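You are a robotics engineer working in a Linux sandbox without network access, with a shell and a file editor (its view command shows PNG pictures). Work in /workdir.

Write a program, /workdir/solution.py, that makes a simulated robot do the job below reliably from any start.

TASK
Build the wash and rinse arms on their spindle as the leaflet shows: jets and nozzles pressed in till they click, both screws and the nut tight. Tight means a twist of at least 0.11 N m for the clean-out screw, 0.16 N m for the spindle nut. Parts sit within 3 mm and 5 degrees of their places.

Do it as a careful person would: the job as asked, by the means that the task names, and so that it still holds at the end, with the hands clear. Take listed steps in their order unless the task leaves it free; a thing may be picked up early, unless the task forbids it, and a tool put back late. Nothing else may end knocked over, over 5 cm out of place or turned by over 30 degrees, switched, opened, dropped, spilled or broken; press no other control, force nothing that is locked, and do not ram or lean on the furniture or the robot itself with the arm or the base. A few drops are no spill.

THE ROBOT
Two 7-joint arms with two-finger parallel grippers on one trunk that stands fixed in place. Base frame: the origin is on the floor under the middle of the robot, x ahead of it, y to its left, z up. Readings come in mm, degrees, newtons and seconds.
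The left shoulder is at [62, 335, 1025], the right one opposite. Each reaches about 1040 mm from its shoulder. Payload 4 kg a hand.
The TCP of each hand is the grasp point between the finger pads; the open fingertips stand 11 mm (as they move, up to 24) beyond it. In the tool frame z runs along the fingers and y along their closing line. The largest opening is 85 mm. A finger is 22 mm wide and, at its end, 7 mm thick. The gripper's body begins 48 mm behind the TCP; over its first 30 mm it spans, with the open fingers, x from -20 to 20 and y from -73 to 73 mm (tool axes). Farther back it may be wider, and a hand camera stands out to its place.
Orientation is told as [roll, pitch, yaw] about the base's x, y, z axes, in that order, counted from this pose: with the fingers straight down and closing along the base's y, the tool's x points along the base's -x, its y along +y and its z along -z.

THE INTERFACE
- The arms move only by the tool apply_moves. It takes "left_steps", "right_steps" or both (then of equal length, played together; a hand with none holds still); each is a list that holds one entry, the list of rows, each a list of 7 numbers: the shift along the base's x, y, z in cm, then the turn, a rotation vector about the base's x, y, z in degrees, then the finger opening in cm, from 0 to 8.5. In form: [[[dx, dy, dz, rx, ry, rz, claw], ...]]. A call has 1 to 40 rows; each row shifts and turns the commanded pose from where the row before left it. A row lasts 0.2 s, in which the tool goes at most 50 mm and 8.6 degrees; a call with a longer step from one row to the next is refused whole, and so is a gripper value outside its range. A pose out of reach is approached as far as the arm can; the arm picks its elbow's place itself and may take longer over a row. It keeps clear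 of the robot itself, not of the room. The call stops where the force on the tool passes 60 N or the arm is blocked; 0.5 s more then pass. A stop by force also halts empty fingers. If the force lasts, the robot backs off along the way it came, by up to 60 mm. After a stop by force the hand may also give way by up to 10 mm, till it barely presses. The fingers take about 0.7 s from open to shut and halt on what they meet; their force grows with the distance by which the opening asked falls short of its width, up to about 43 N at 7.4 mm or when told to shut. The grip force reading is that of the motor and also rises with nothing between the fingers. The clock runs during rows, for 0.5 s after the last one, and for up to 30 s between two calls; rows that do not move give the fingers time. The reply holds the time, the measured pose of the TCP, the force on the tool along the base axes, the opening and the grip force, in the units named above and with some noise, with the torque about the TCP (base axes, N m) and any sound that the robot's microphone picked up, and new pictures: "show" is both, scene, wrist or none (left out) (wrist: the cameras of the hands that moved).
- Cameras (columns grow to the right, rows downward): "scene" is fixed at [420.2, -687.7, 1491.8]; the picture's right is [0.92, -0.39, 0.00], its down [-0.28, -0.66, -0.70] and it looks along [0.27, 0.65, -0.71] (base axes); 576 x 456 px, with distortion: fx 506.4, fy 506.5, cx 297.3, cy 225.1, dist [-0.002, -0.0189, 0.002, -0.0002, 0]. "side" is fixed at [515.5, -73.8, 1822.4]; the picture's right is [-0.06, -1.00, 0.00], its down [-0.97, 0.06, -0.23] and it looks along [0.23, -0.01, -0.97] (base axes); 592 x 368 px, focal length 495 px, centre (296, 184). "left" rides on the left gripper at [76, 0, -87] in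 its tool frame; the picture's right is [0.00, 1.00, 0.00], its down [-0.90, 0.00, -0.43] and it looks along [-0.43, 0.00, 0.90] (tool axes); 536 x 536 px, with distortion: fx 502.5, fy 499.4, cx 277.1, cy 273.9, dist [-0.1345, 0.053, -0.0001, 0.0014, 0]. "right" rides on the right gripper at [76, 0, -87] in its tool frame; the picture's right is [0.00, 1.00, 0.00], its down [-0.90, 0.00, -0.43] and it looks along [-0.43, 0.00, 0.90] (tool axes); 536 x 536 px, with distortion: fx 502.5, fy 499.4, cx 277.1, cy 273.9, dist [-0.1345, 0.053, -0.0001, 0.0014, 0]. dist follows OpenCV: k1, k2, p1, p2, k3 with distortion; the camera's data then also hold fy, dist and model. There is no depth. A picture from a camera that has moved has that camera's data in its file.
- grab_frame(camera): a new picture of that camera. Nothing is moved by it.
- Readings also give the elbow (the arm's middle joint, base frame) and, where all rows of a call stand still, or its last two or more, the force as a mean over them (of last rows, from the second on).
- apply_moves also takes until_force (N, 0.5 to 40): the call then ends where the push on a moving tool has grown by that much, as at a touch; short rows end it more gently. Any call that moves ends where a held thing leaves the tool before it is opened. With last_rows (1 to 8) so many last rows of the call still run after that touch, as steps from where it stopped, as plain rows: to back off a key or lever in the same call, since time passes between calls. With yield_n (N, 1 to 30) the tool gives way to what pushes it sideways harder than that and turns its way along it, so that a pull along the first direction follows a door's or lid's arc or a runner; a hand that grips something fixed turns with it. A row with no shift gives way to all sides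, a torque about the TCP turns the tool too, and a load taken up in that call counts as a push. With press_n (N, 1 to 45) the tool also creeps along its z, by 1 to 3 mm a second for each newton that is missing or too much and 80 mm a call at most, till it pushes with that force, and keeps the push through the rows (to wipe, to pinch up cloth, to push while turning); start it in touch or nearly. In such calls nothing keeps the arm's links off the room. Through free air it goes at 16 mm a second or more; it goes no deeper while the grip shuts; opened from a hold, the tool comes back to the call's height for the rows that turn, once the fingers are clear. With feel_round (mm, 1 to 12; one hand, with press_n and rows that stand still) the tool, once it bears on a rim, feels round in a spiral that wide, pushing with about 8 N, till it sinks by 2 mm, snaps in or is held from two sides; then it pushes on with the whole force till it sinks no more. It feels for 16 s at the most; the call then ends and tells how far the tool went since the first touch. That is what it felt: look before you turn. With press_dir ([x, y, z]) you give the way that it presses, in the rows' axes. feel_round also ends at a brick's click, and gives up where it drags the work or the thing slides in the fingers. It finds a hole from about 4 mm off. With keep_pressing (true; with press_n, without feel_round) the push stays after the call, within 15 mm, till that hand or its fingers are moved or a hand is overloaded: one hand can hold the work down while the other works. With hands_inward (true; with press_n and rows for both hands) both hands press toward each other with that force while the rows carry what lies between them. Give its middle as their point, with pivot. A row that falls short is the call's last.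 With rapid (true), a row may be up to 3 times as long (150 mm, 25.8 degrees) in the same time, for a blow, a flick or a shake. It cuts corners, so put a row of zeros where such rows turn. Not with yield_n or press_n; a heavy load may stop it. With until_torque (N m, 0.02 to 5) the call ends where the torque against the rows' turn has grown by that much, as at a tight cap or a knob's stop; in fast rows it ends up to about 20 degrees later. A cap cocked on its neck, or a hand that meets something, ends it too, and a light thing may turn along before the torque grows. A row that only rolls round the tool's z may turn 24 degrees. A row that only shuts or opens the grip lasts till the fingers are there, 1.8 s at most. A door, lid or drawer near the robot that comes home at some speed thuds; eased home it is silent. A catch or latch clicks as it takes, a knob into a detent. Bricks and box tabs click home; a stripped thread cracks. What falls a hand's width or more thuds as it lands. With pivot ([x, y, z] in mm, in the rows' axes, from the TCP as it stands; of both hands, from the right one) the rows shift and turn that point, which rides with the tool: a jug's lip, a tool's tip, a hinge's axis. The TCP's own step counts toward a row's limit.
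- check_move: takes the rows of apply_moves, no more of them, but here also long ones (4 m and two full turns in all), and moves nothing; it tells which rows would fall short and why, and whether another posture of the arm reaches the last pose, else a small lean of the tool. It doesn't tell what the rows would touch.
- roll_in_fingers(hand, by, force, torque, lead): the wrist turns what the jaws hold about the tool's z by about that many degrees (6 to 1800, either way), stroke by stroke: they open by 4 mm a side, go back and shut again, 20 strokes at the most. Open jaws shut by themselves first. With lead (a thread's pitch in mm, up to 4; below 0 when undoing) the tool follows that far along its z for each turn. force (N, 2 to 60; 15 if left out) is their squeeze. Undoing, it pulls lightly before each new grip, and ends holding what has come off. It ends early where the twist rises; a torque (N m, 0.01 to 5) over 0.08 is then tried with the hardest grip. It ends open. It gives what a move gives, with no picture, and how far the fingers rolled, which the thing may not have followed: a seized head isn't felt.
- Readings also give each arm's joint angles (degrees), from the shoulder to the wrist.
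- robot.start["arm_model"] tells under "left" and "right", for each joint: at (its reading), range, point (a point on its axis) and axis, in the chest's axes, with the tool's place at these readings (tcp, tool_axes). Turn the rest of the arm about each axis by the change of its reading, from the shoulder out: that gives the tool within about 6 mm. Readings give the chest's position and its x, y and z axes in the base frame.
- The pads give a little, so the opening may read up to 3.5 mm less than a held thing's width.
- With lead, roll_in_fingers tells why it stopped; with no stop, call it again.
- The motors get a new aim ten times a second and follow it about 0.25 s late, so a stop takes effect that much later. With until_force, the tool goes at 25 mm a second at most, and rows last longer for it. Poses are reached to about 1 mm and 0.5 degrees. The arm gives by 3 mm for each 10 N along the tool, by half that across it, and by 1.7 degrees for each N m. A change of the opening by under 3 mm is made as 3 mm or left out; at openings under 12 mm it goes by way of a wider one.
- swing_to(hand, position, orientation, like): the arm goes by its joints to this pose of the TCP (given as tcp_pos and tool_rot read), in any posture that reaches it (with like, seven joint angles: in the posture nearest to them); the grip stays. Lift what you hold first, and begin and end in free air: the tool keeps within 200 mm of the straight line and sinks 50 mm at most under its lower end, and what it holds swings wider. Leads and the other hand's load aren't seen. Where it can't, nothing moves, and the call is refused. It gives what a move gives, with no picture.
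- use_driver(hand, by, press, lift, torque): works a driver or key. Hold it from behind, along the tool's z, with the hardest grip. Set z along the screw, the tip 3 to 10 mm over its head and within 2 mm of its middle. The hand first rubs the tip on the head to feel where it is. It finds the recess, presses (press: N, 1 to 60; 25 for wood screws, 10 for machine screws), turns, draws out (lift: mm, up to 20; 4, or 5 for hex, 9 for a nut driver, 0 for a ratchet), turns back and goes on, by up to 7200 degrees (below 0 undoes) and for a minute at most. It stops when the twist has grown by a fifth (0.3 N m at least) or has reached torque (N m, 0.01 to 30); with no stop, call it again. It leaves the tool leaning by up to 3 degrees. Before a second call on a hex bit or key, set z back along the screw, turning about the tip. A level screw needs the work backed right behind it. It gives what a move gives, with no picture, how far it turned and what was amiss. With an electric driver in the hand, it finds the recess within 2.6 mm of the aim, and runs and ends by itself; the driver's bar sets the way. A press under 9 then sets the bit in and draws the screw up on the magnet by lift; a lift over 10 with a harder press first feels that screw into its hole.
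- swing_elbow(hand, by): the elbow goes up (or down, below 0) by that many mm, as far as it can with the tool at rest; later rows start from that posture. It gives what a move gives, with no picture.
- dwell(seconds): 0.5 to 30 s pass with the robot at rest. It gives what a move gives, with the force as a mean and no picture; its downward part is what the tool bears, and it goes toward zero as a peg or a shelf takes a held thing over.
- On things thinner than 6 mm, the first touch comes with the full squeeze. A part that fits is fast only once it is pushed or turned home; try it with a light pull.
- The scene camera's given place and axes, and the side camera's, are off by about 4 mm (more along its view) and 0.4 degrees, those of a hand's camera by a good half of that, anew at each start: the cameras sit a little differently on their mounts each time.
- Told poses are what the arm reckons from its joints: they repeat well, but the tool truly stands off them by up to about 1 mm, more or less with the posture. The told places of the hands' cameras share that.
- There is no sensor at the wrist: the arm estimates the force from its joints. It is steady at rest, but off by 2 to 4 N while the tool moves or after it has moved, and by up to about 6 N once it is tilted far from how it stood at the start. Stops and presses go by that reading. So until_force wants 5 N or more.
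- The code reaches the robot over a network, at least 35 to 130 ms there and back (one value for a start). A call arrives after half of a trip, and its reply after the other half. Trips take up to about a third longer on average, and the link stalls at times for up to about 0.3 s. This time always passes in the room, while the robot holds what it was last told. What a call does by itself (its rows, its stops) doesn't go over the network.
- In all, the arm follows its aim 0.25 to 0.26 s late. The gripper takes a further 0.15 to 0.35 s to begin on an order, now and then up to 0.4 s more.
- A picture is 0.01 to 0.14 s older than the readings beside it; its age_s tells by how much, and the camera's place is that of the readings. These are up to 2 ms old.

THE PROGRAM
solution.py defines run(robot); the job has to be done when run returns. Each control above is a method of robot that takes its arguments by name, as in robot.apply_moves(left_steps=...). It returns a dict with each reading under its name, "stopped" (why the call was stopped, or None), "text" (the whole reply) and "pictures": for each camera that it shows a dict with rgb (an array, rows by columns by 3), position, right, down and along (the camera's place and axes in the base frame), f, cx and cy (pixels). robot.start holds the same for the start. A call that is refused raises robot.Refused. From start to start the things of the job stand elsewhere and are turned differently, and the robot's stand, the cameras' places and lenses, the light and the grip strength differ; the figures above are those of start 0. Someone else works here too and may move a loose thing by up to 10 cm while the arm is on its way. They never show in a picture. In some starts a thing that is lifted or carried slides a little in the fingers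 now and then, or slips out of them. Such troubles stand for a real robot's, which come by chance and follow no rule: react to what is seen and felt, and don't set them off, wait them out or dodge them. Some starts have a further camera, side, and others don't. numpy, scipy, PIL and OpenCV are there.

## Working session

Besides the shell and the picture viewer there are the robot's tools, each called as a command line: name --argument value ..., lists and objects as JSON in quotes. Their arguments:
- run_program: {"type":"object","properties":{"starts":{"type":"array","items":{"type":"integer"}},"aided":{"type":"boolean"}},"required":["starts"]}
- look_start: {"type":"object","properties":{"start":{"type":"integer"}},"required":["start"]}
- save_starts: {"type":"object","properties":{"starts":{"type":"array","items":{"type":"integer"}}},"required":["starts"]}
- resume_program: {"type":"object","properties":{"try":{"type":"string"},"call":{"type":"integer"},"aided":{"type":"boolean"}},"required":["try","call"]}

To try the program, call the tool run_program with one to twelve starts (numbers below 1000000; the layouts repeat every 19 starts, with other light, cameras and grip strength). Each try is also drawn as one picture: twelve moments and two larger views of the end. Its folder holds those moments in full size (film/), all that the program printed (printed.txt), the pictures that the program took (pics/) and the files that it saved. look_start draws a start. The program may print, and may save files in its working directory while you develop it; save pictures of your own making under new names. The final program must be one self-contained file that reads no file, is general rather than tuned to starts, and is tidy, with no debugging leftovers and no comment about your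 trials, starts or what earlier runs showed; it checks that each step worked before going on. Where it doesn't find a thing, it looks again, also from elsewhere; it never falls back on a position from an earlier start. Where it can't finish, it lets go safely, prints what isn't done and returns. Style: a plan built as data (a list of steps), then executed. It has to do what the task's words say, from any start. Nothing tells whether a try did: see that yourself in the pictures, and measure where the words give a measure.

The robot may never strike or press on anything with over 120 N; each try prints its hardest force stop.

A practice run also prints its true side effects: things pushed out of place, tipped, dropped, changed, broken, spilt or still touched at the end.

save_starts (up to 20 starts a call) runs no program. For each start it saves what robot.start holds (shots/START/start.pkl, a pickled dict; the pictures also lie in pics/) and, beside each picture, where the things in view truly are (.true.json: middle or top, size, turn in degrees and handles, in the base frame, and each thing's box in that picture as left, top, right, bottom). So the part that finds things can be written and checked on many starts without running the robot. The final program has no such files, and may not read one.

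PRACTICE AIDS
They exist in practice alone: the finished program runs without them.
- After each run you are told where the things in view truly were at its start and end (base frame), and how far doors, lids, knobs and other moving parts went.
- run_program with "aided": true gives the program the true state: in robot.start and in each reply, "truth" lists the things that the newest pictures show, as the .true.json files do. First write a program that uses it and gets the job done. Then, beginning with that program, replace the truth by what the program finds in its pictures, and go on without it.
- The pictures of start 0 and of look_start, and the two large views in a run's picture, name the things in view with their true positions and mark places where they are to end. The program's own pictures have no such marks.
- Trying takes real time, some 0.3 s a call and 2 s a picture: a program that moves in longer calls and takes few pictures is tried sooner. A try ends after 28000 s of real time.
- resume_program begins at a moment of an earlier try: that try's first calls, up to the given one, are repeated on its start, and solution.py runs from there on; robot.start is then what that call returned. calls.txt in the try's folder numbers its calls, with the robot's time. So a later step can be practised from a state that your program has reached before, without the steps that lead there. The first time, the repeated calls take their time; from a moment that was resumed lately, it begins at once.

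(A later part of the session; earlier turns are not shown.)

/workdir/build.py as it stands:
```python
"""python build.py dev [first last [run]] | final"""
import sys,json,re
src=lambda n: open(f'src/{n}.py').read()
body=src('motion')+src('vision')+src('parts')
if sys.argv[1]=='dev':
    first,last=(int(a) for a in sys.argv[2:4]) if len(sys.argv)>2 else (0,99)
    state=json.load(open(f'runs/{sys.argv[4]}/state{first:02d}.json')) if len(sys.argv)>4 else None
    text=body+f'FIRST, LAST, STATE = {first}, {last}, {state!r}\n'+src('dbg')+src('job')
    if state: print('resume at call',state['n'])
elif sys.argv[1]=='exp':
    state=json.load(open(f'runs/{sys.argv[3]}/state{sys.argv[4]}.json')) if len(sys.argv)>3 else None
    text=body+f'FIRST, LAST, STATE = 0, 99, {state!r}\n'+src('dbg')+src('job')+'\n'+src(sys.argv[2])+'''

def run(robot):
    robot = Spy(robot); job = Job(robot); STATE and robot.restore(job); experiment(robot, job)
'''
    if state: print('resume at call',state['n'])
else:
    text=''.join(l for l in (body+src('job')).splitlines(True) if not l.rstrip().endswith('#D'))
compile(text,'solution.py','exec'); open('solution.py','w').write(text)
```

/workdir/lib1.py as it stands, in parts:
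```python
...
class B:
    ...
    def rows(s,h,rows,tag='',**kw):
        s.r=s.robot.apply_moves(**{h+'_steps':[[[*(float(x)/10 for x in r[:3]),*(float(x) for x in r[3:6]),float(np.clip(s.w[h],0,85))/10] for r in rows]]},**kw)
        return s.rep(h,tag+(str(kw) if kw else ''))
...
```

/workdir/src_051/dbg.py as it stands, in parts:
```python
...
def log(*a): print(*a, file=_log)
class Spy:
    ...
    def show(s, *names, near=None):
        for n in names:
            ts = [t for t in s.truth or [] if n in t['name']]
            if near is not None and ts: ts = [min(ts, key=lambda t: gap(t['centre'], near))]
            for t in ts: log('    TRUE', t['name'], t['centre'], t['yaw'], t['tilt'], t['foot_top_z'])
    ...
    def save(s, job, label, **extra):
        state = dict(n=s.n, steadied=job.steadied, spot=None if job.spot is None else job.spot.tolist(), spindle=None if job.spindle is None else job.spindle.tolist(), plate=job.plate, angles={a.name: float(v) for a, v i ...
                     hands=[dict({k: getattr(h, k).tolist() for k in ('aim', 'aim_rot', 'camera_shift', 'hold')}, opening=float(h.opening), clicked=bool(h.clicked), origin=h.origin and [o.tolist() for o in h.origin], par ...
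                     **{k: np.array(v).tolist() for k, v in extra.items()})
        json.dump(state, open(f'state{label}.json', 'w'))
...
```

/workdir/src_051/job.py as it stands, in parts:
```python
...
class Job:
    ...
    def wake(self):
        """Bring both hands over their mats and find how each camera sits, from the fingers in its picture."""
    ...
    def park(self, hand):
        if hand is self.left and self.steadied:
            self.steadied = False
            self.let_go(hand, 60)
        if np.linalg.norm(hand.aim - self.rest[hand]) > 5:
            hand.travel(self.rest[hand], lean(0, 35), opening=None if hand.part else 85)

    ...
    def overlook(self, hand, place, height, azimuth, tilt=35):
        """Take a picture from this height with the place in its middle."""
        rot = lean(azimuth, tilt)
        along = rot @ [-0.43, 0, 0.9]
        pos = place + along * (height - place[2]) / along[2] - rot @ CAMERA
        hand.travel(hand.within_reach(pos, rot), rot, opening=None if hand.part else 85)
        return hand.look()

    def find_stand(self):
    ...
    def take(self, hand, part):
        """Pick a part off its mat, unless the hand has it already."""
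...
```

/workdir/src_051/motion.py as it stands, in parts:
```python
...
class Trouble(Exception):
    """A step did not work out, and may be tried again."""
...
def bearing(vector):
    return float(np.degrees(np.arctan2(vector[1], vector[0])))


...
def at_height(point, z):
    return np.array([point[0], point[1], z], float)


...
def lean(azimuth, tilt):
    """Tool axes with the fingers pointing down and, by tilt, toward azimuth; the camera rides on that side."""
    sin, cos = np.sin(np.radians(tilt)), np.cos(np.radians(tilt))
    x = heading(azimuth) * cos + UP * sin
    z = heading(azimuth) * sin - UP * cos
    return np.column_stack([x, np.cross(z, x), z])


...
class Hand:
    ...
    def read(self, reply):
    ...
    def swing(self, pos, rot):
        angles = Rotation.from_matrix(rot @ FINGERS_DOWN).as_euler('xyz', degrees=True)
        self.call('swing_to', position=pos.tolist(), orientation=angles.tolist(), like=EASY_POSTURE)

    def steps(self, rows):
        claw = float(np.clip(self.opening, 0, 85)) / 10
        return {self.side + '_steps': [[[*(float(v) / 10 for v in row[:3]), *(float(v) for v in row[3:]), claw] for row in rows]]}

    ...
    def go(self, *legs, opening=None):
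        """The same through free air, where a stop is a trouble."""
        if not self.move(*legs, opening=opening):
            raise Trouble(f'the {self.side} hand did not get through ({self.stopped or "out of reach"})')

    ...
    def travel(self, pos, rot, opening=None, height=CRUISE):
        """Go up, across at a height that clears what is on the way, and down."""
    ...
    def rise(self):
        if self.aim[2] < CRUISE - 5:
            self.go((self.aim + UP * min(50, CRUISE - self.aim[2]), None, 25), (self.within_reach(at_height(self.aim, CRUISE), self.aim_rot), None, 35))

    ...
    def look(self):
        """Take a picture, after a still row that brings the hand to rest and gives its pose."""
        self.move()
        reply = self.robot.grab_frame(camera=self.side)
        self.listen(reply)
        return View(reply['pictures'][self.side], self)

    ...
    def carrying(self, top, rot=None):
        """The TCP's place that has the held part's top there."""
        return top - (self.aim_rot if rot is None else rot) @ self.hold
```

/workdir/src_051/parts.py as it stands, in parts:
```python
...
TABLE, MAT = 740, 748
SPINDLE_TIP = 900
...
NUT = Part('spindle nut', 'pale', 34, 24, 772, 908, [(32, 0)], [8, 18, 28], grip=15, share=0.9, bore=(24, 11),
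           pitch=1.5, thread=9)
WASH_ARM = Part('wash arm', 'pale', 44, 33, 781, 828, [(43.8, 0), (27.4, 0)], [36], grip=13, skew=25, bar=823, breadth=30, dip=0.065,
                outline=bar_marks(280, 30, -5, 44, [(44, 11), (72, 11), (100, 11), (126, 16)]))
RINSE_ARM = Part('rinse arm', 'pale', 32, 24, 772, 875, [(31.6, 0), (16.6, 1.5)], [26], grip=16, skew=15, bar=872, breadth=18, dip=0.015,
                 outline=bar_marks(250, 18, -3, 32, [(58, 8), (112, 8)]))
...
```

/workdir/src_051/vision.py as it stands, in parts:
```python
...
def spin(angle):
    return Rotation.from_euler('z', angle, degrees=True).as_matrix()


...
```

run_program --starts '[410]' --aided true

```text
start 410: the program ran to its end; ended at 282 s after 133 calls; force stops 0; side effects: none; picture: runs/054_start410/film.png
truly, at the start (base frame, mm): spindle stand middle [742.0, -118.0, 820.0], turned -85.0 degrees; thrust washer middle [599.0, 332.0, 752.0], turned -73.0 degrees; bearing bush middle [616.0, 277.0, 765.0], turned -73.0 degrees; wash arm middle [779.0, 270.0, 764.0], turned -73.0 degrees; arm spacer middle [631.0, 225.0, 759.0], turned -73.0 degrees; rinse arm middle [708.0, 248.0, 760.0], turned -73.0 degrees; top washer middle [647.0, 173.0, 752.0], turned -73.0 degrees; clean-out screw middle [790.0, -420.0, 765.0], turned -90.0 degrees; clean-out screw middle [725.0, -420.0, 765.0], turned -90.0 degrees; wash jet middle [790.0, -265.0, 759.0], turned -90.0 degrees; wash jet middle [790.0, -315.0, 759.0], turned -90.0 degrees; wash jet middle [790.0, -365.0, 759.0], turned -90.0 degrees; wash jet middle [725.0, -265.0, 759.0], turned -90.0 degrees; wash jet middle [725.0, -315.0, 759.0], turned -90.0 degrees; wash jet middle [725.0, -365.0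, 759.0], turned -90.0 degrees; rinse nozzle middle [660.0, -265.0, 758.0], turned -90.0 degrees
truly, at the end (base frame, mm): spindle stand middle [742.0, -118.0, 820.0], turned -85.0 degrees; thrust washer middle [742.0, -118.0, 790.0], turned -104.0 degrees; bearing bush middle [742.0, -118.0, 812.0], turned -99.0 degrees; wash arm middle [743.0, -117.0, 811.0], turned 21.0 degrees; arm spacer middle [631.0, 225.0, 759.0], turned -73.0 degrees; rinse arm middle [708.0, 248.0, 760.0], turned -73.0 degrees; top washer middle [647.0, 173.0, 752.0], turned -73.0 degrees; clean-out screw middle [790.0, -420.0, 765.0], turned -90.0 degrees; clean-out screw middle [625.0, -162.0, 827.0], turned -70.0 degrees; wash jet middle [790.0, -265.0, 759.0], turned -90.0 degrees; wash jet middle [790.0, -315.0, 759.0], turned -90.0 degrees; wash jet middle [790.0, -365.0, 759.0], turned -90.0 degrees; wash jet middle [725.0, -265.0, 759.0], turned -90.0 degrees; wash jet middle [725.0, -315.0, 759.0], turned -90.0 degrees; wash jet middle [725.0, -365.0, 759.0], turned -90.0 degrees; rinse nozzle middle [660.0, -265.0, 758.0], turned -90.0 degrees
The arms are built.
```

```bash
cd /workdir && sed -n '/=== 8 /,$p' runs/054_start410/log.txt | cut -c1-190 | tail -42; echo; for f in runs/04[5-9]_*/log.txt; do awk '/^===/{s=($0~/screw/)} s&&/^(entered|felt)/{printf "%s %s; ", $1,$2}' $f; done | fold -w 200 | head -12
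```

```text
find clean-out screw [([725.1, -419.3], 0, 0.44), ([789.8, -419.0], 0, 0.43)]
 107 r 9  [729.4, -418.5, 823.6] [0.3, 15.1, -179.7] F[-1.0, -1.0, 0.1] Tz0.17 w35.7 t164.8/164  
 108 r 1  [729.1, -418.6, 823.8] [0.3, 15.1, -179.7] F[-1.2, -1.1, -0.3] Tz0.18 w35.7 t165.6/165  
near [ 724.93 -419.53  781.  ] 0.0 0.27 1.0
    TRUE clean-out screw [725.0, -420.0, 765.0] -90.0 0 [748.0, 781.0]
 110 r 1  [728.3, -420.0, 812.5] [-0.2, 14.8, 179.7] F[-0.4, -0.5, 0.0] Tz0.12 w35.7 t166.5/166  
 111 r 5 {'until_force': 9} [727.7, -420.1, 792.1] [-0.2, 14.6, 179.7] F[-0.6, 0.3, 0.3] Tz0.13 w35.7 t168.0/167  
 112 r 1  [727.8, -420.3, 793.3] [-0.2, 15.1, 179.7] F[0.0, -0.1, 0.8] Tz0.1 w26.0 t169.2/168  
 113 r 6  [727.3, -418.7, 837.6] [0.3, 15.1, -179.6] F[-1.0, -0.7, -0.1] Tz0.18 w26.0 t171.0/170  
 114 r 1  [727.6, -419.9, 838.3] [0.3, 15.1, -179.7] F[-0.9, -0.8, -0.4] Tz0.13 w26.0 t171.8/171  
slid [-0.  -0.  -0.1] 0.0
held clean-out screw shift [1.6  0.39 0.  ] 0.33 [ 726.5 -419.6  827.2]
    TRUE clean-out screw [725.0, -420.0, 810.0] -90.0 0 [793.0, 827.0]
 116 r 10  [577.2, -178.5, 896.7] [0.1, 14.9, -162.6] F[0.2, -0.6, -1.1] Tz0.16 w26.0 t174.6/174  
 117 r 1  [577.3, -178.9, 896.5] [0.1, 14.9, -162.6] F[0.2, -0.6, -1.1] Tz0.16 w26.0 t175.4/175  
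slid [0.8 0.2 1.6] 0.02
held clean-out screw shift [-1.02 -0.35  0.  ] 0.4 [ 575.3 -179.5  885.4]
    TRUE clean-out screw [575.0, -180.0, 868.0] -72.0 0 [852.0, 885.0]
hole [ 740.1 -118.6  828. ] -159.2 0.47 [ 621.81 -163.26  823.  ] [-0.6  0.2  0. ] 0.39
    TRUE wash arm [741.0, -119.0, 811.0] 21.0 0 [795.0, 828.0]
 119 r 3  [624.3, -162.2, 889.7] [-0.1, 15.1, -162.2] F[-1.2, -1.5, -0.5] Tz0.09 w26.0 t177.2/177  
 120 r 4  [623.6, -162.4, 869.6] [0.0, 15.0, -162.2] F[0.4, -0.6, 2.2] Tz0.16 w26.0 t178.5/178  
 121 r 1  [623.9, -162.3, 870.1] [0.0, 15.1, -162.2] F[0.4, -0.5, 2.2] Tz0.15 w26.0 t179.3/179  
 122 r 1  [623.9, -162.3, 870.1] [0.0, 15.1, -162.2] F[0.4, -0.5, 2.2] Tz0.16 w26.0 t180.1/180  
 123 r 1  [623.7, -163.5, 869.9] [0.0, 15.1, -162.7] F[0.3, -0.4, 1.1] Tz0.19 w26.0 t180.9/180  
miss [-0.11 -0.82 35.77]
 124 r 11  [624.4, -162.8, 851.6] [-0.1, 15.3, -162.7] F[-1.2, -0.3, 5.7] Tz0.1 w26.0 t183.8/184  
 125 r 1  [624.5, -162.9, 851.5] [-0.1, 15.3, -162.8] F[-1.2, -0.4, 5.5] Tz0.1 w26.0 t184.6/185  
entered -0.4 [ 0.7 -0.2 17.4] [-1.2 -0.4  5.5]
    TRUE clean-out screw [623.0, -164.0, 823.0] -72.0 5 [806.0, 841.0]
    TRUE wash arm [742.0, -118.0, 813.0] 21.0 5 [785.0, 841.0]
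 127 r 1  [624.4, -163.0, 851.5] [-0.1, 15.2, -162.8] F[-0.5, 0.0, 1.1] Tz0.1 w38.4 t186.2/188  
 128 r 2  [620.9, -163.7, 855.2] [-0.2, -0.3, -162.3] F[-0.4, 0.6, -1.0] Tz-0.09 w38.4 t187.5/189  
    TRUE clean-out screw [625.0, -163.0, 833.0] -72.0 0 [816.0, 849.0]
    TRUE wash arm [743.0, -118.0, 811.0] 21.0 0 [795.0, 828.0]
 130 r roll {'by': 1440, 'force': 15, 'torque': 0.25, 'lead': 2.0} [624.5, -167.0, 851.2] [0.4, 0.0, 7.3] F[-0.1, 0.4, -0.7] Tz0.12 w38.4 t251.5/278 fingers rolled: 910.0|strokes: 6 
 131 r roll {'by': 1440, 'force': 15, 'torque': 0.25, 'lead': 2.0} [623.6, -163.6, 850.1] [0.0, -0.3, 68.1] F[-0.6, -0.9, 0.7] Tz0.13 w38.4 t278.6/317 fingers rolled: 144.0|strokes: 3 STOP t
SCREW 1054.0 the twist at the wrist rose to the torque asked for
 132 r 4  [622.8, -163.5, 920.1] [0.0, -0.3, 68.1] F[-0.9, 0.3, -0.3] Tz-0.05 w38.4 t280.0/318  
 133 r 6  [623.9, -164.0, 920.2] [0.0, 0.1, -176.4] F[-0.2, -0.3, -0.1] Tz0.0 w38.4 t281.9/319  
    TRUE clean-out screw [625.0, -162.0, 827.0] -70.0 0 [810.0, 843.0]
=== 9 see where the wash arm points call 133 t=281.9

entered 0.8; entered 0.9; entered -1.3; entered 0.7; entered -1.0; entered 0.6; entered -0.6; entered 1.2; entered 0.5; entered 0.6; entered -1.2; entered 1.2; entered 1.0; entered -0.7; entered 0.8; 
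entered 0.6; entered -0.2; entered 0.7; entered 0.7; entered -0.7; entered 1.0; entered -0.8; entered 0.3; entered 1.1; entered 0.7; entered 1.0; entered -0.4; entered 1.8; entered 0.7; entered 0.3; e
ntered -0.6; entered 1.1; entered -0.5; entered 0.8; entered 1.5; entered -1.4; entered -0.6; entered 1.9; entered 1.3; entered 0.3; entered 0.1; entered 1.5; entered -0.5; entered 1.3; entered -1.0; 
entered 0.4; entered 0.6; entered -0.6; entered -0.3; entered 0.9; entered 0.8; entered 1.1; entered 1.4; entered 0.5; entered 0.4; entered 1.3; entered 0.5; entered 3.7; entered 1.2; entered -1.1; en
tered 0.3; entered 0.2; entered -0.1; entered 0.4; entered 0.6; entered 0.8; entered 0.5; entered 2.0; entered 0.3; entered 0.8; entered 0.8; entered 0.6; entered 0.4; entered 1.1; 
```

```bash
cd /workdir && cat > solution.py <<'E'
def run(robot):
    print([l for l in robot.start['text'].split('\n') if not l.startswith(('left', 'chest')) and 'joint' not in l and 'elbow' not in l])
    r = robot.grab_frame(camera='right')
    print([(t['name'], t['centre'], t['yaw'], t['tilt'], t['foot_top_z']) for t in r['truth'] if 'screw' in t['name'] or 'wash arm' in t['name']])
E
```

```text
(no output)
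```

resume_program --try "052_start410" --call 121 --aided true

```text
start 410: the program ran to its end; ended at 176 s after 1 calls; force stops 0; side effects: wash arms end is still touched; picture: runs/055_start410/film.png
truly, at the start (base frame, mm): spindle stand middle [742.0, -118.0, 820.0], turned -85.0 degrees; thrust washer middle [599.0, 332.0, 752.0], turned -73.0 degrees; bearing bush middle [616.0, 277.0, 765.0], turned -73.0 degrees; wash arm middle [779.0, 270.0, 764.0], turned -73.0 degrees; arm spacer middle [631.0, 225.0, 759.0], turned -73.0 degrees; rinse arm middle [708.0, 248.0, 760.0], turned -73.0 degrees; top washer middle [647.0, 173.0, 752.0], turned -73.0 degrees; clean-out screw middle [790.0, -420.0, 765.0], turned -90.0 degrees; clean-out screw middle [725.0, -420.0, 765.0], turned -90.0 degrees; wash jet middle [790.0, -265.0, 759.0], turned -90.0 degrees; wash jet middle [790.0, -315.0, 759.0], turned -90.0 degrees; wash jet middle [790.0, -365.0, 759.0], turned -90.0 degrees; wash jet middle [725.0, -265.0, 759.0], turned -90.0 degrees; wash jet middle [725.0, -315.0, 759.0], turned -90.0 degrees; wash jet middle [725.0, -365.0, 759.0], turned -90.0 degrees; rinse nozzle middle [660.0, -265.0, 758.0], turned -90.0 degrees
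truly, at the end (base frame, mm): spindle stand middle [742.0, -118.0, 820.0], turned -85.0 degrees; thrust washer middle [742.0, -118.0, 790.0], turned -106.0 degrees; bearing bush middle [742.0, -118.0, 812.0], turned -104.0 degrees; wash arm middle [741.0, -119.0, 811.0], turned 21.0 degrees; arm spacer middle [631.0, 225.0, 759.0], turned -73.0 degrees; rinse arm middle [708.0, 248.0, 760.0], turned -73.0 degrees; top washer middle [647.0, 173.0, 752.0], turned -73.0 degrees; clean-out screw middle [790.0, -420.0, 765.0], turned -90.0 degrees; clean-out screw middle [621.0, -163.0, 842.0], turned -72.0 degrees; wash jet middle [790.0, -265.0, 759.0], turned -90.0 degrees; wash jet middle [790.0, -315.0, 759.0], turned -90.0 degrees; wash jet middle [790.0, -365.0, 759.0], turned -90.0 degrees; wash jet middle [725.0, -265.0, 759.0], turned -90.0 degrees; wash jet middle [725.0, -315.0, 759.0], turned -90.0 degrees; wash jet middle [725.0, -365.0, 759.0], turned -90.0 degrees; rinse nozzle middle [660.0, -265.0, 758.0], turned -90.0 degrees
['clock: 176.0', 'right_tcp_pos: [623.5, -161.5, 871.5]', 'right_tool_rot: [-0.1, 15.0, -162.5]', 'right_ft_force: [-0.5, -1.2, -0.3]', 'right_torque: [0.24, -0.1, 0.27]', 'right_grip_width: 26.0', 'right_gripper_force: 42.3']
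[('wash arm', [741.0, -119.0, 811.0], 21.0, 0, [795.0, 828.0]), ('clean-out screw', [790.0, -420.0, 765.0], -90.0, 0, [748.0, 781.0]), ('clean-out screw', [621.0, -163.0, 842.0], -72.0, 0, [826.0, 859.0])]
```

resume_program --try "052_start410" --call 122 --aided true

```text
start 410: the program ran to its end; ended at 179 s after 1 calls; force stops 0; side effects: wash arms end is still touched; picture: runs/056_start410/film.png
truly, at the start (base frame, mm): spindle stand middle [742.0, -118.0, 820.0], turned -85.0 degrees; thrust washer middle [599.0, 332.0, 752.0], turned -73.0 degrees; bearing bush middle [616.0, 277.0, 765.0], turned -73.0 degrees; wash arm middle [779.0, 270.0, 764.0], turned -73.0 degrees; arm spacer middle [631.0, 225.0, 759.0], turned -73.0 degrees; rinse arm middle [708.0, 248.0, 760.0], turned -73.0 degrees; top washer middle [647.0, 173.0, 752.0], turned -73.0 degrees; clean-out screw middle [790.0, -420.0, 765.0], turned -90.0 degrees; clean-out screw middle [725.0, -420.0, 765.0], turned -90.0 degrees; wash jet middle [790.0, -265.0, 759.0], turned -90.0 degrees; wash jet middle [790.0, -315.0, 759.0], turned -90.0 degrees; wash jet middle [790.0, -365.0, 759.0], turned -90.0 degrees; wash jet middle [725.0, -265.0, 759.0], turned -90.0 degrees; wash jet middle [725.0, -315.0, 759.0], turned -90.0 degrees; wash jet middle [725.0, -365.0, 759.0], turned -90.0 degrees; rinse nozzle middle [660.0, -265.0, 758.0], turned -90.0 degrees
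truly, at the end (base frame, mm): spindle stand middle [742.0, -118.0, 820.0], turned -85.0 degrees; thrust washer middle [742.0, -118.0, 791.0], turned -106.0 degrees; wash arm middle [742.0, -118.0, 813.0], turned 21.0 degrees; arm spacer middle [631.0, 225.0, 759.0], turned -73.0 degrees; rinse arm middle [708.0, 248.0, 760.0], turned -73.0 degrees; top washer middle [647.0, 173.0, 752.0], turned -73.0 degrees; clean-out screw middle [790.0, -420.0, 765.0], turned -90.0 degrees; clean-out screw middle [621.0, -163.0, 826.0], turned -72.0 degrees; wash jet middle [790.0, -265.0, 759.0], turned -90.0 degrees; wash jet middle [790.0, -315.0, 759.0], turned -90.0 degrees; wash jet middle [790.0, -365.0, 759.0], turned -90.0 degrees; wash jet middle [725.0, -265.0, 759.0], turned -90.0 degrees; wash jet middle [725.0, -315.0, 759.0], turned -90.0 degrees; wash jet middle [725.0, -365.0, 759.0], turned -90.0 degrees; rinse nozzle middle [660.0, -265.0, 758.0], turned -90.0 degrees; rinse nozzle middle [660.0, -315.0, 758.0], turned -90.0 degrees
['clock: 178.8', 'right_tcp_pos: [623.9, -161.6, 855.5]', 'right_tool_rot: [-0.1, 14.9, -162.5]', 'right_ft_force: [-2.6, -0.7, 10.7]', 'right_torque: [0.04, 0.18, 0.19]', 'right_grip_width: 26.0', 'right_gripper_force: 42.3']
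[('wash arm', [742.0, -118.0, 813.0], 21.0, 6, [783.0, 843.0]), ('clean-out screw', [790.0, -420.0, 765.0], -90.0, 0, [748.0, 781.0]), ('clean-out screw', [621.0, -163.0, 826.0], -72.0, 0, [809.0, 843.0])]
```

resume_program --try "052_start410" --call 123 --aided true

```text
start 410: the program ran to its end; ended at 182 s after 1 calls; force stops 0; side effects: none; picture: runs/057_start410/film.png
truly, at the start (base frame, mm): spindle stand middle [742.0, -118.0, 820.0], turned -85.0 degrees; thrust washer middle [599.0, 332.0, 752.0], turned -73.0 degrees; bearing bush middle [616.0, 277.0, 765.0], turned -73.0 degrees; wash arm middle [779.0, 270.0, 764.0], turned -73.0 degrees; arm spacer middle [631.0, 225.0, 759.0], turned -73.0 degrees; rinse arm middle [708.0, 248.0, 760.0], turned -73.0 degrees; top washer middle [647.0, 173.0, 752.0], turned -73.0 degrees; clean-out screw middle [790.0, -420.0, 765.0], turned -90.0 degrees; clean-out screw middle [725.0, -420.0, 765.0], turned -90.0 degrees; wash jet middle [790.0, -265.0, 759.0], turned -90.0 degrees; wash jet middle [790.0, -315.0, 759.0], turned -90.0 degrees; wash jet middle [790.0, -365.0, 759.0], turned -90.0 degrees; wash jet middle [725.0, -265.0, 759.0], turned -90.0 degrees; wash jet middle [725.0, -315.0, 759.0], turned -90.0 degrees; wash jet middle [725.0, -365.0, 759.0], turned -90.0 degrees; rinse nozzle middle [660.0, -265.0, 758.0], turned -90.0 degrees
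truly, at the end (base frame, mm): spindle stand middle [742.0, -118.0, 820.0], turned -85.0 degrees; thrust washer middle [742.0, -118.0, 790.0], turned -106.0 degrees; bearing bush middle [742.0, -118.0, 812.0], turned -99.0 degrees; wash arm middle [743.0, -118.0, 811.0], turned 21.0 degrees; arm spacer middle [631.0, 225.0, 759.0], turned -73.0 degrees; rinse arm middle [708.0, 248.0, 760.0], turned -73.0 degrees; top washer middle [647.0, 173.0, 752.0], turned -73.0 degrees; clean-out screw middle [790.0, -420.0, 765.0], turned -90.0 degrees; clean-out screw middle [649.0, -153.0, 833.0], turned -75.0 degrees; wash jet middle [790.0, -265.0, 759.0], turned -90.0 degrees; wash jet middle [790.0, -315.0, 759.0], turned -90.0 degrees; wash jet middle [790.0, -365.0, 759.0], turned -90.0 degrees; wash jet middle [725.0, -265.0, 759.0], turned -90.0 degrees; wash jet middle [725.0, -315.0, 759.0], turned -90.0 degrees; wash jet middle [725.0, -365.0, 759.0], turned -90.0 degrees; rinse nozzle middle [660.0, -265.0, 758.0], turned -90.0 degrees
['clock: 181.4', 'right_tcp_pos: [623.9, -161.7, 857.3]', 'right_tool_rot: [-0.1, 14.9, -162.5]', 'right_ft_force: [-0.3, 0.2, -0.3]', 'right_mean force: [-0.1, 0.2, 0.14]', 'right_torque: [0.07, 0.01, 0.15]', 'right_grip_width: 38.4', 'right_gripper_force: 0.1']
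[('wash arm', [743.0, -118.0, 811.0], 21.0, 0, [795.0, 828.0]), ('clean-out screw', [790.0, -420.0, 765.0], -90.0, 0, [748.0, 781.0]), ('clean-out screw', [649.0, -153.0, 833.0], -75.0, 85, [817.0, 850.0])]
```

```bash
cd /workdir && for f in $(grep -l "TROUBLE the \(wash arm\|rinse arm\|spindle nut\) has slipped" runs/*/log.txt); do echo $f; grep -B1 -A9 "TROUBLE the \(wash arm\|rinse arm\|spindle nut\) has slipped" $f | grep "STOP\|^find\|^near\|TRUE\|locate" | cut -c1-130 | head -5; done; echo; grep -h -B1 "has slipped" runs/0[34]*/log.txt | grep STOP | awk '{print $2,$3,$4,$5,$6}' | tr '\n' ';'; echo; grep -l "locate spindle nut" runs/*/log.txt; cat src/e7.py src/e8.py src/e9.py
```

```text
runs/030_start301/log.txt
 561 l 6  [635.8, 153.8, 821.4] [-0.1, 35.0, 179.6] F[0.0, -1.3, 1.7] Tz0.41 w0.0 t1071.2/2022  STOP e held thing left the tool; t
locate spindle nut [645. 156. 763.] [642.2 156.5 757.2] [-0.01  0.06 -1.  ] 0.43
near [641.51 154.52 772.  ] 0.0 0.37 0.9666666666666667
runs/030_start306/log.txt
 58 l 6  [800.8, 231.4, 824.3] [0.1, 34.9, 113.3] F[-0.4, 2.0, 0.6] Tz0.07 w0.0 t91.5/101  STOP e held thing left the tool; the co
find wash arm [([802.0, 228.7], 88, 0.46)]
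near [802.46 226.03 781.  ] 88.5 0.43 1.0
    TRUE wash arm [803.0, 226.0, 764.0] -92.0 0 [748.0, 781.0]
 67 l 6  [800.4, 230.9, 827.2] [0.2, 35.1, 113.5] F[-0.4, 1.1, 0.8] Tz0.14 w0.0 t107.3/121  STOP e held thing left the tool; the c
runs/046_start327/log.txt
 72 l 6  [804.9, 281.8, 838.1] [-0.1, 34.8, 126.1] F[0.2, 0.8, 0.8] Tz0.01 w29.2 t102.8/138  STOP e held thing left the tool; the 
find wash arm [([805.3, 278.5], -78, 0.46)]
near [808.6  276.93 781.  ] -78.0 0.35 1.0
    TRUE wash arm [807.0, 276.0, 764.0] -78.0 0 [748.0, 781.0]
runs/048_start332/log.txt
 77 l 6  [773.7, 278.5, 827.2] [0.1, 35.0, 132.3] F[0.2, 0.3, -2.1] Tz0.12 w0.0 t107.0/108  STOP e held thing left the tool; the c
find wash arm [([777.4, 274.8], -72, 0.45)]
near [777.3 274.8 781. ] -72.5 0.46 1.0
    TRUE wash arm [777.0, 274.0, 764.0] -73.0 0 [748.0, 781.0]
runs/048_start337/log.txt
 76 l 6  [812.4, 239.1, 838.0] [-0.1, 35.2, -130.5] F[-0.3, 0.2, 0.6] Tz0.05 w33.2 t106.7/108  STOP e held thing left the tool; th
find wash arm [([815.2, 241.3], 74, 0.51)]
near [814.83 241.62 781.  ] 73.7 0.49 1.0
    TRUE wash arm [814.0, 241.0, 764.0] -106.0 0 [748.0, 781.0]

l 15 [619.4, 256.8, 983.3];l 6 [635.8, 153.8, 821.4];l 6 [800.8, 231.4, 824.3];l 6 [800.4, 230.9, 827.2];l 6 [726.7, 235.2, 826.9];r 11 [712.6, -212.5, 990.4];r 6 [573.3, -349.2, 935.5];r 11 [565.3, -151.1, 898.6];r 8 [702.3, -161.0, 938.0];l 6 [616.5, 310.3, 834.4];l 6 [617.8, 311.0, 834.2];r 6 [722.4, -316.1, 827.5];l 16 [684.4, 310.9, 990.8];l 6 [804.9, 281.8, 838.1];l 6 [773.7, 278.5, 827.2];l 16 [613.6, 305.3, 962.5];r 10 [727.5, -230.9, 892.0];l 6 [812.4, 239.1, 838.0];r 10 [733.1, -264.8, 891.8];l 6 [616.2, 311.7, 834.2];r 9 [625.8, -155.5, 892.4];l 17 [634.7, 324.1, 989.8];r 8 [758.3, -198.5, 937.6];r 6 [751.1, -315.4, 814.7];
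runs/030_start301/log.txt
def experiment(robot, job):
    hand = job.left
    hand.opening = 0
    hand.aim, hand.aim_rot = hand.pos, hand.rot
    rot = lean(bearing(hand.rot[:, 0]), 35)
    p0 = np.array([723.8, -82.0, 880.4])
    hand.move((p0 + UP * 3, rot, 10))
    for a, r in zip((-40, 80, 200, 20, 140, 260), (2.2, 2.2, 2.2, 2.8, 2.8, 2.8)):
        p = p0 + heading(a) * r
        hand.settle(p, rot, 0.3)
        hand.look(); log('TRY', a, r); robot.show('wash arm', 'bush')
        ok = hand.move((p - UP * 14, None, 1), until_force=5)
        if not ok:
            job.feel_in(hand, 3)
        hand.look(); log('DOWN', ok); robot.show('wash arm', 'bush')
        hand.move((at_height(hand.aim, p0[2] + 2), None, 4))
def experiment(robot, job):
    hand = job.right
    hand.clicked = False; hand.part = None
    hand.aim, hand.aim_rot = hand.pos, hand.rot
    az = bearing(hand.rot[:, 0])
    job.spot = spot = np.array([803.65, -184.73, 884]) + heading(-63)
    try:
        job.plug(NOZZLE, 1, 112)
    except Trouble as t:
        log('TROUBLE', t)
    rot = lean(az, 15)
    hand.hold = toe(rot, 0) @ rot
    for off, wiggle in ((0, 0), (-3, 0), (-1, 2.0)):
        if hand.clicked: break
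        s = spot + heading(az) * off
        hand.go((hand.carrying(s + UP * 14, rot), rot, 10), opening=0)
        hand.move((hand.carrying(s - UP * 3.7), None, 2))
        ring = np.array([[*heading(a) * wiggle, 0, 0, 0] for a in np.arange(28) * 90 + 45])
        hand.play(list(ring), press_n=45, press_dir=(-UP - heading(az) * 0.27).tolist())
        log('PRESS', off, wiggle, hand.force, (hand.held_top() - spot).round(1), hand.clicked)
        hand.aim, hand.aim_rot = hand.pos, hand.rot
        hand.move((hand.pos + UP * 15, None, 5))
def experiment(robot, job):
    hand = job.left
    hand.opening = 0
    hand.aim, hand.aim_rot = hand.pos, hand.rot
    def see(label):
        hand.look(); log(label); robot.show('wash arm', 'bush')
    see('START')
    for n in (6, 1, 1, 1, 1, 1, 1, 1, 1, 1, 1, 1, 1, 1, 1):
        hand.play([np.array([0, 0, -1., 0, 0, 0])] * n, until_force=5)
        see(f'step')
```

```bash
cd /workdir && cat > src/e12.py <<'E'
def drop(robot, job, part, k):
    hand = job.left
    job.take(hand, part)
    azimuth = bearing(job.spindle - hand.shoulder); rot = lean(azimuth, part.tilt)
    real = hand.play
    def play(rows, **o):
        st = hand.steps(rows[:k + 3])
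        for r in st['left_steps'][0][k:]: r[6] = part.diameter / 10 + 0.5
        hand.part = None; hand.opening = part.diameter + 5
        hand.read(robot.apply_moves(**st)); hand.aim, hand.aim_rot = hand.pos, hand.rot
        raise Trouble('dropped')
    hand.play = play
    try: hand.travel(hand.carrying(at_height(job.spindle, SPINDLE_TIP + 12 + part.height), rot), rot)
    except Trouble: pass
    hand.play = real
    hand.rise(); hand.swing(job.rest[hand], lean(0, 35)); hand.go(opening=85)
    robot.tag = 'rest' + part.name[:2]; hand.look()
    log('DROPPED', part.name, k); robot.show(part.name)
    ts = [t for t in robot.truth if t['name'] == part.name]
    place = np.array(ts[0]['centre']) if ts else at_height(hand.origin[0], 760)
    robot.tag = 'hunt' + part.name[:2]
    job.overlook(hand, at_height(hand.origin[0], MAT), 1130, bearing(hand.origin[0] - hand.shoulder))
    robot.show(part.name)
    ts = [t for t in robot.truth if t['name'] == part.name]
    place = np.array(ts[0]['centre']) if ts else place
    if place[2] < 700: return
    azimuth = bearing(place - hand.shoulder)
    robot.tag = 'ex' + part.name[:2]
    for offset in ([17, 105, 0], [-100, 0, 0], [17, -105, 0]):
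        job.overlook(hand, place + spin(azimuth) @ offset, 1060, azimuth)
    hand.rise(); hand.swing(job.rest[hand], lean(0, 35))

def experiment(robot, job):
    rng = np.random.default_rng(int(abs(robot.start['left_tcp_pos'][0] * 10 + robot.start['right_tcp_pos'][1] * 77)))
    job.wake(); job.find_stand(); job.park(job.right)
    robot.save(job, '00')
    for part in (NUT, WASH_ARM if rng.random() < 0.7 else RINSE_ARM):
        try: drop(robot, job, part, int(rng.choice([1, 2, 3, 3, 4, 4, 5, 7])))
        except Trouble as t: log('TROUBLE', t)
    job.left.part = None
    robot.save(job, '01')
E
python build.py exp e12
```

```text
(no output)
```

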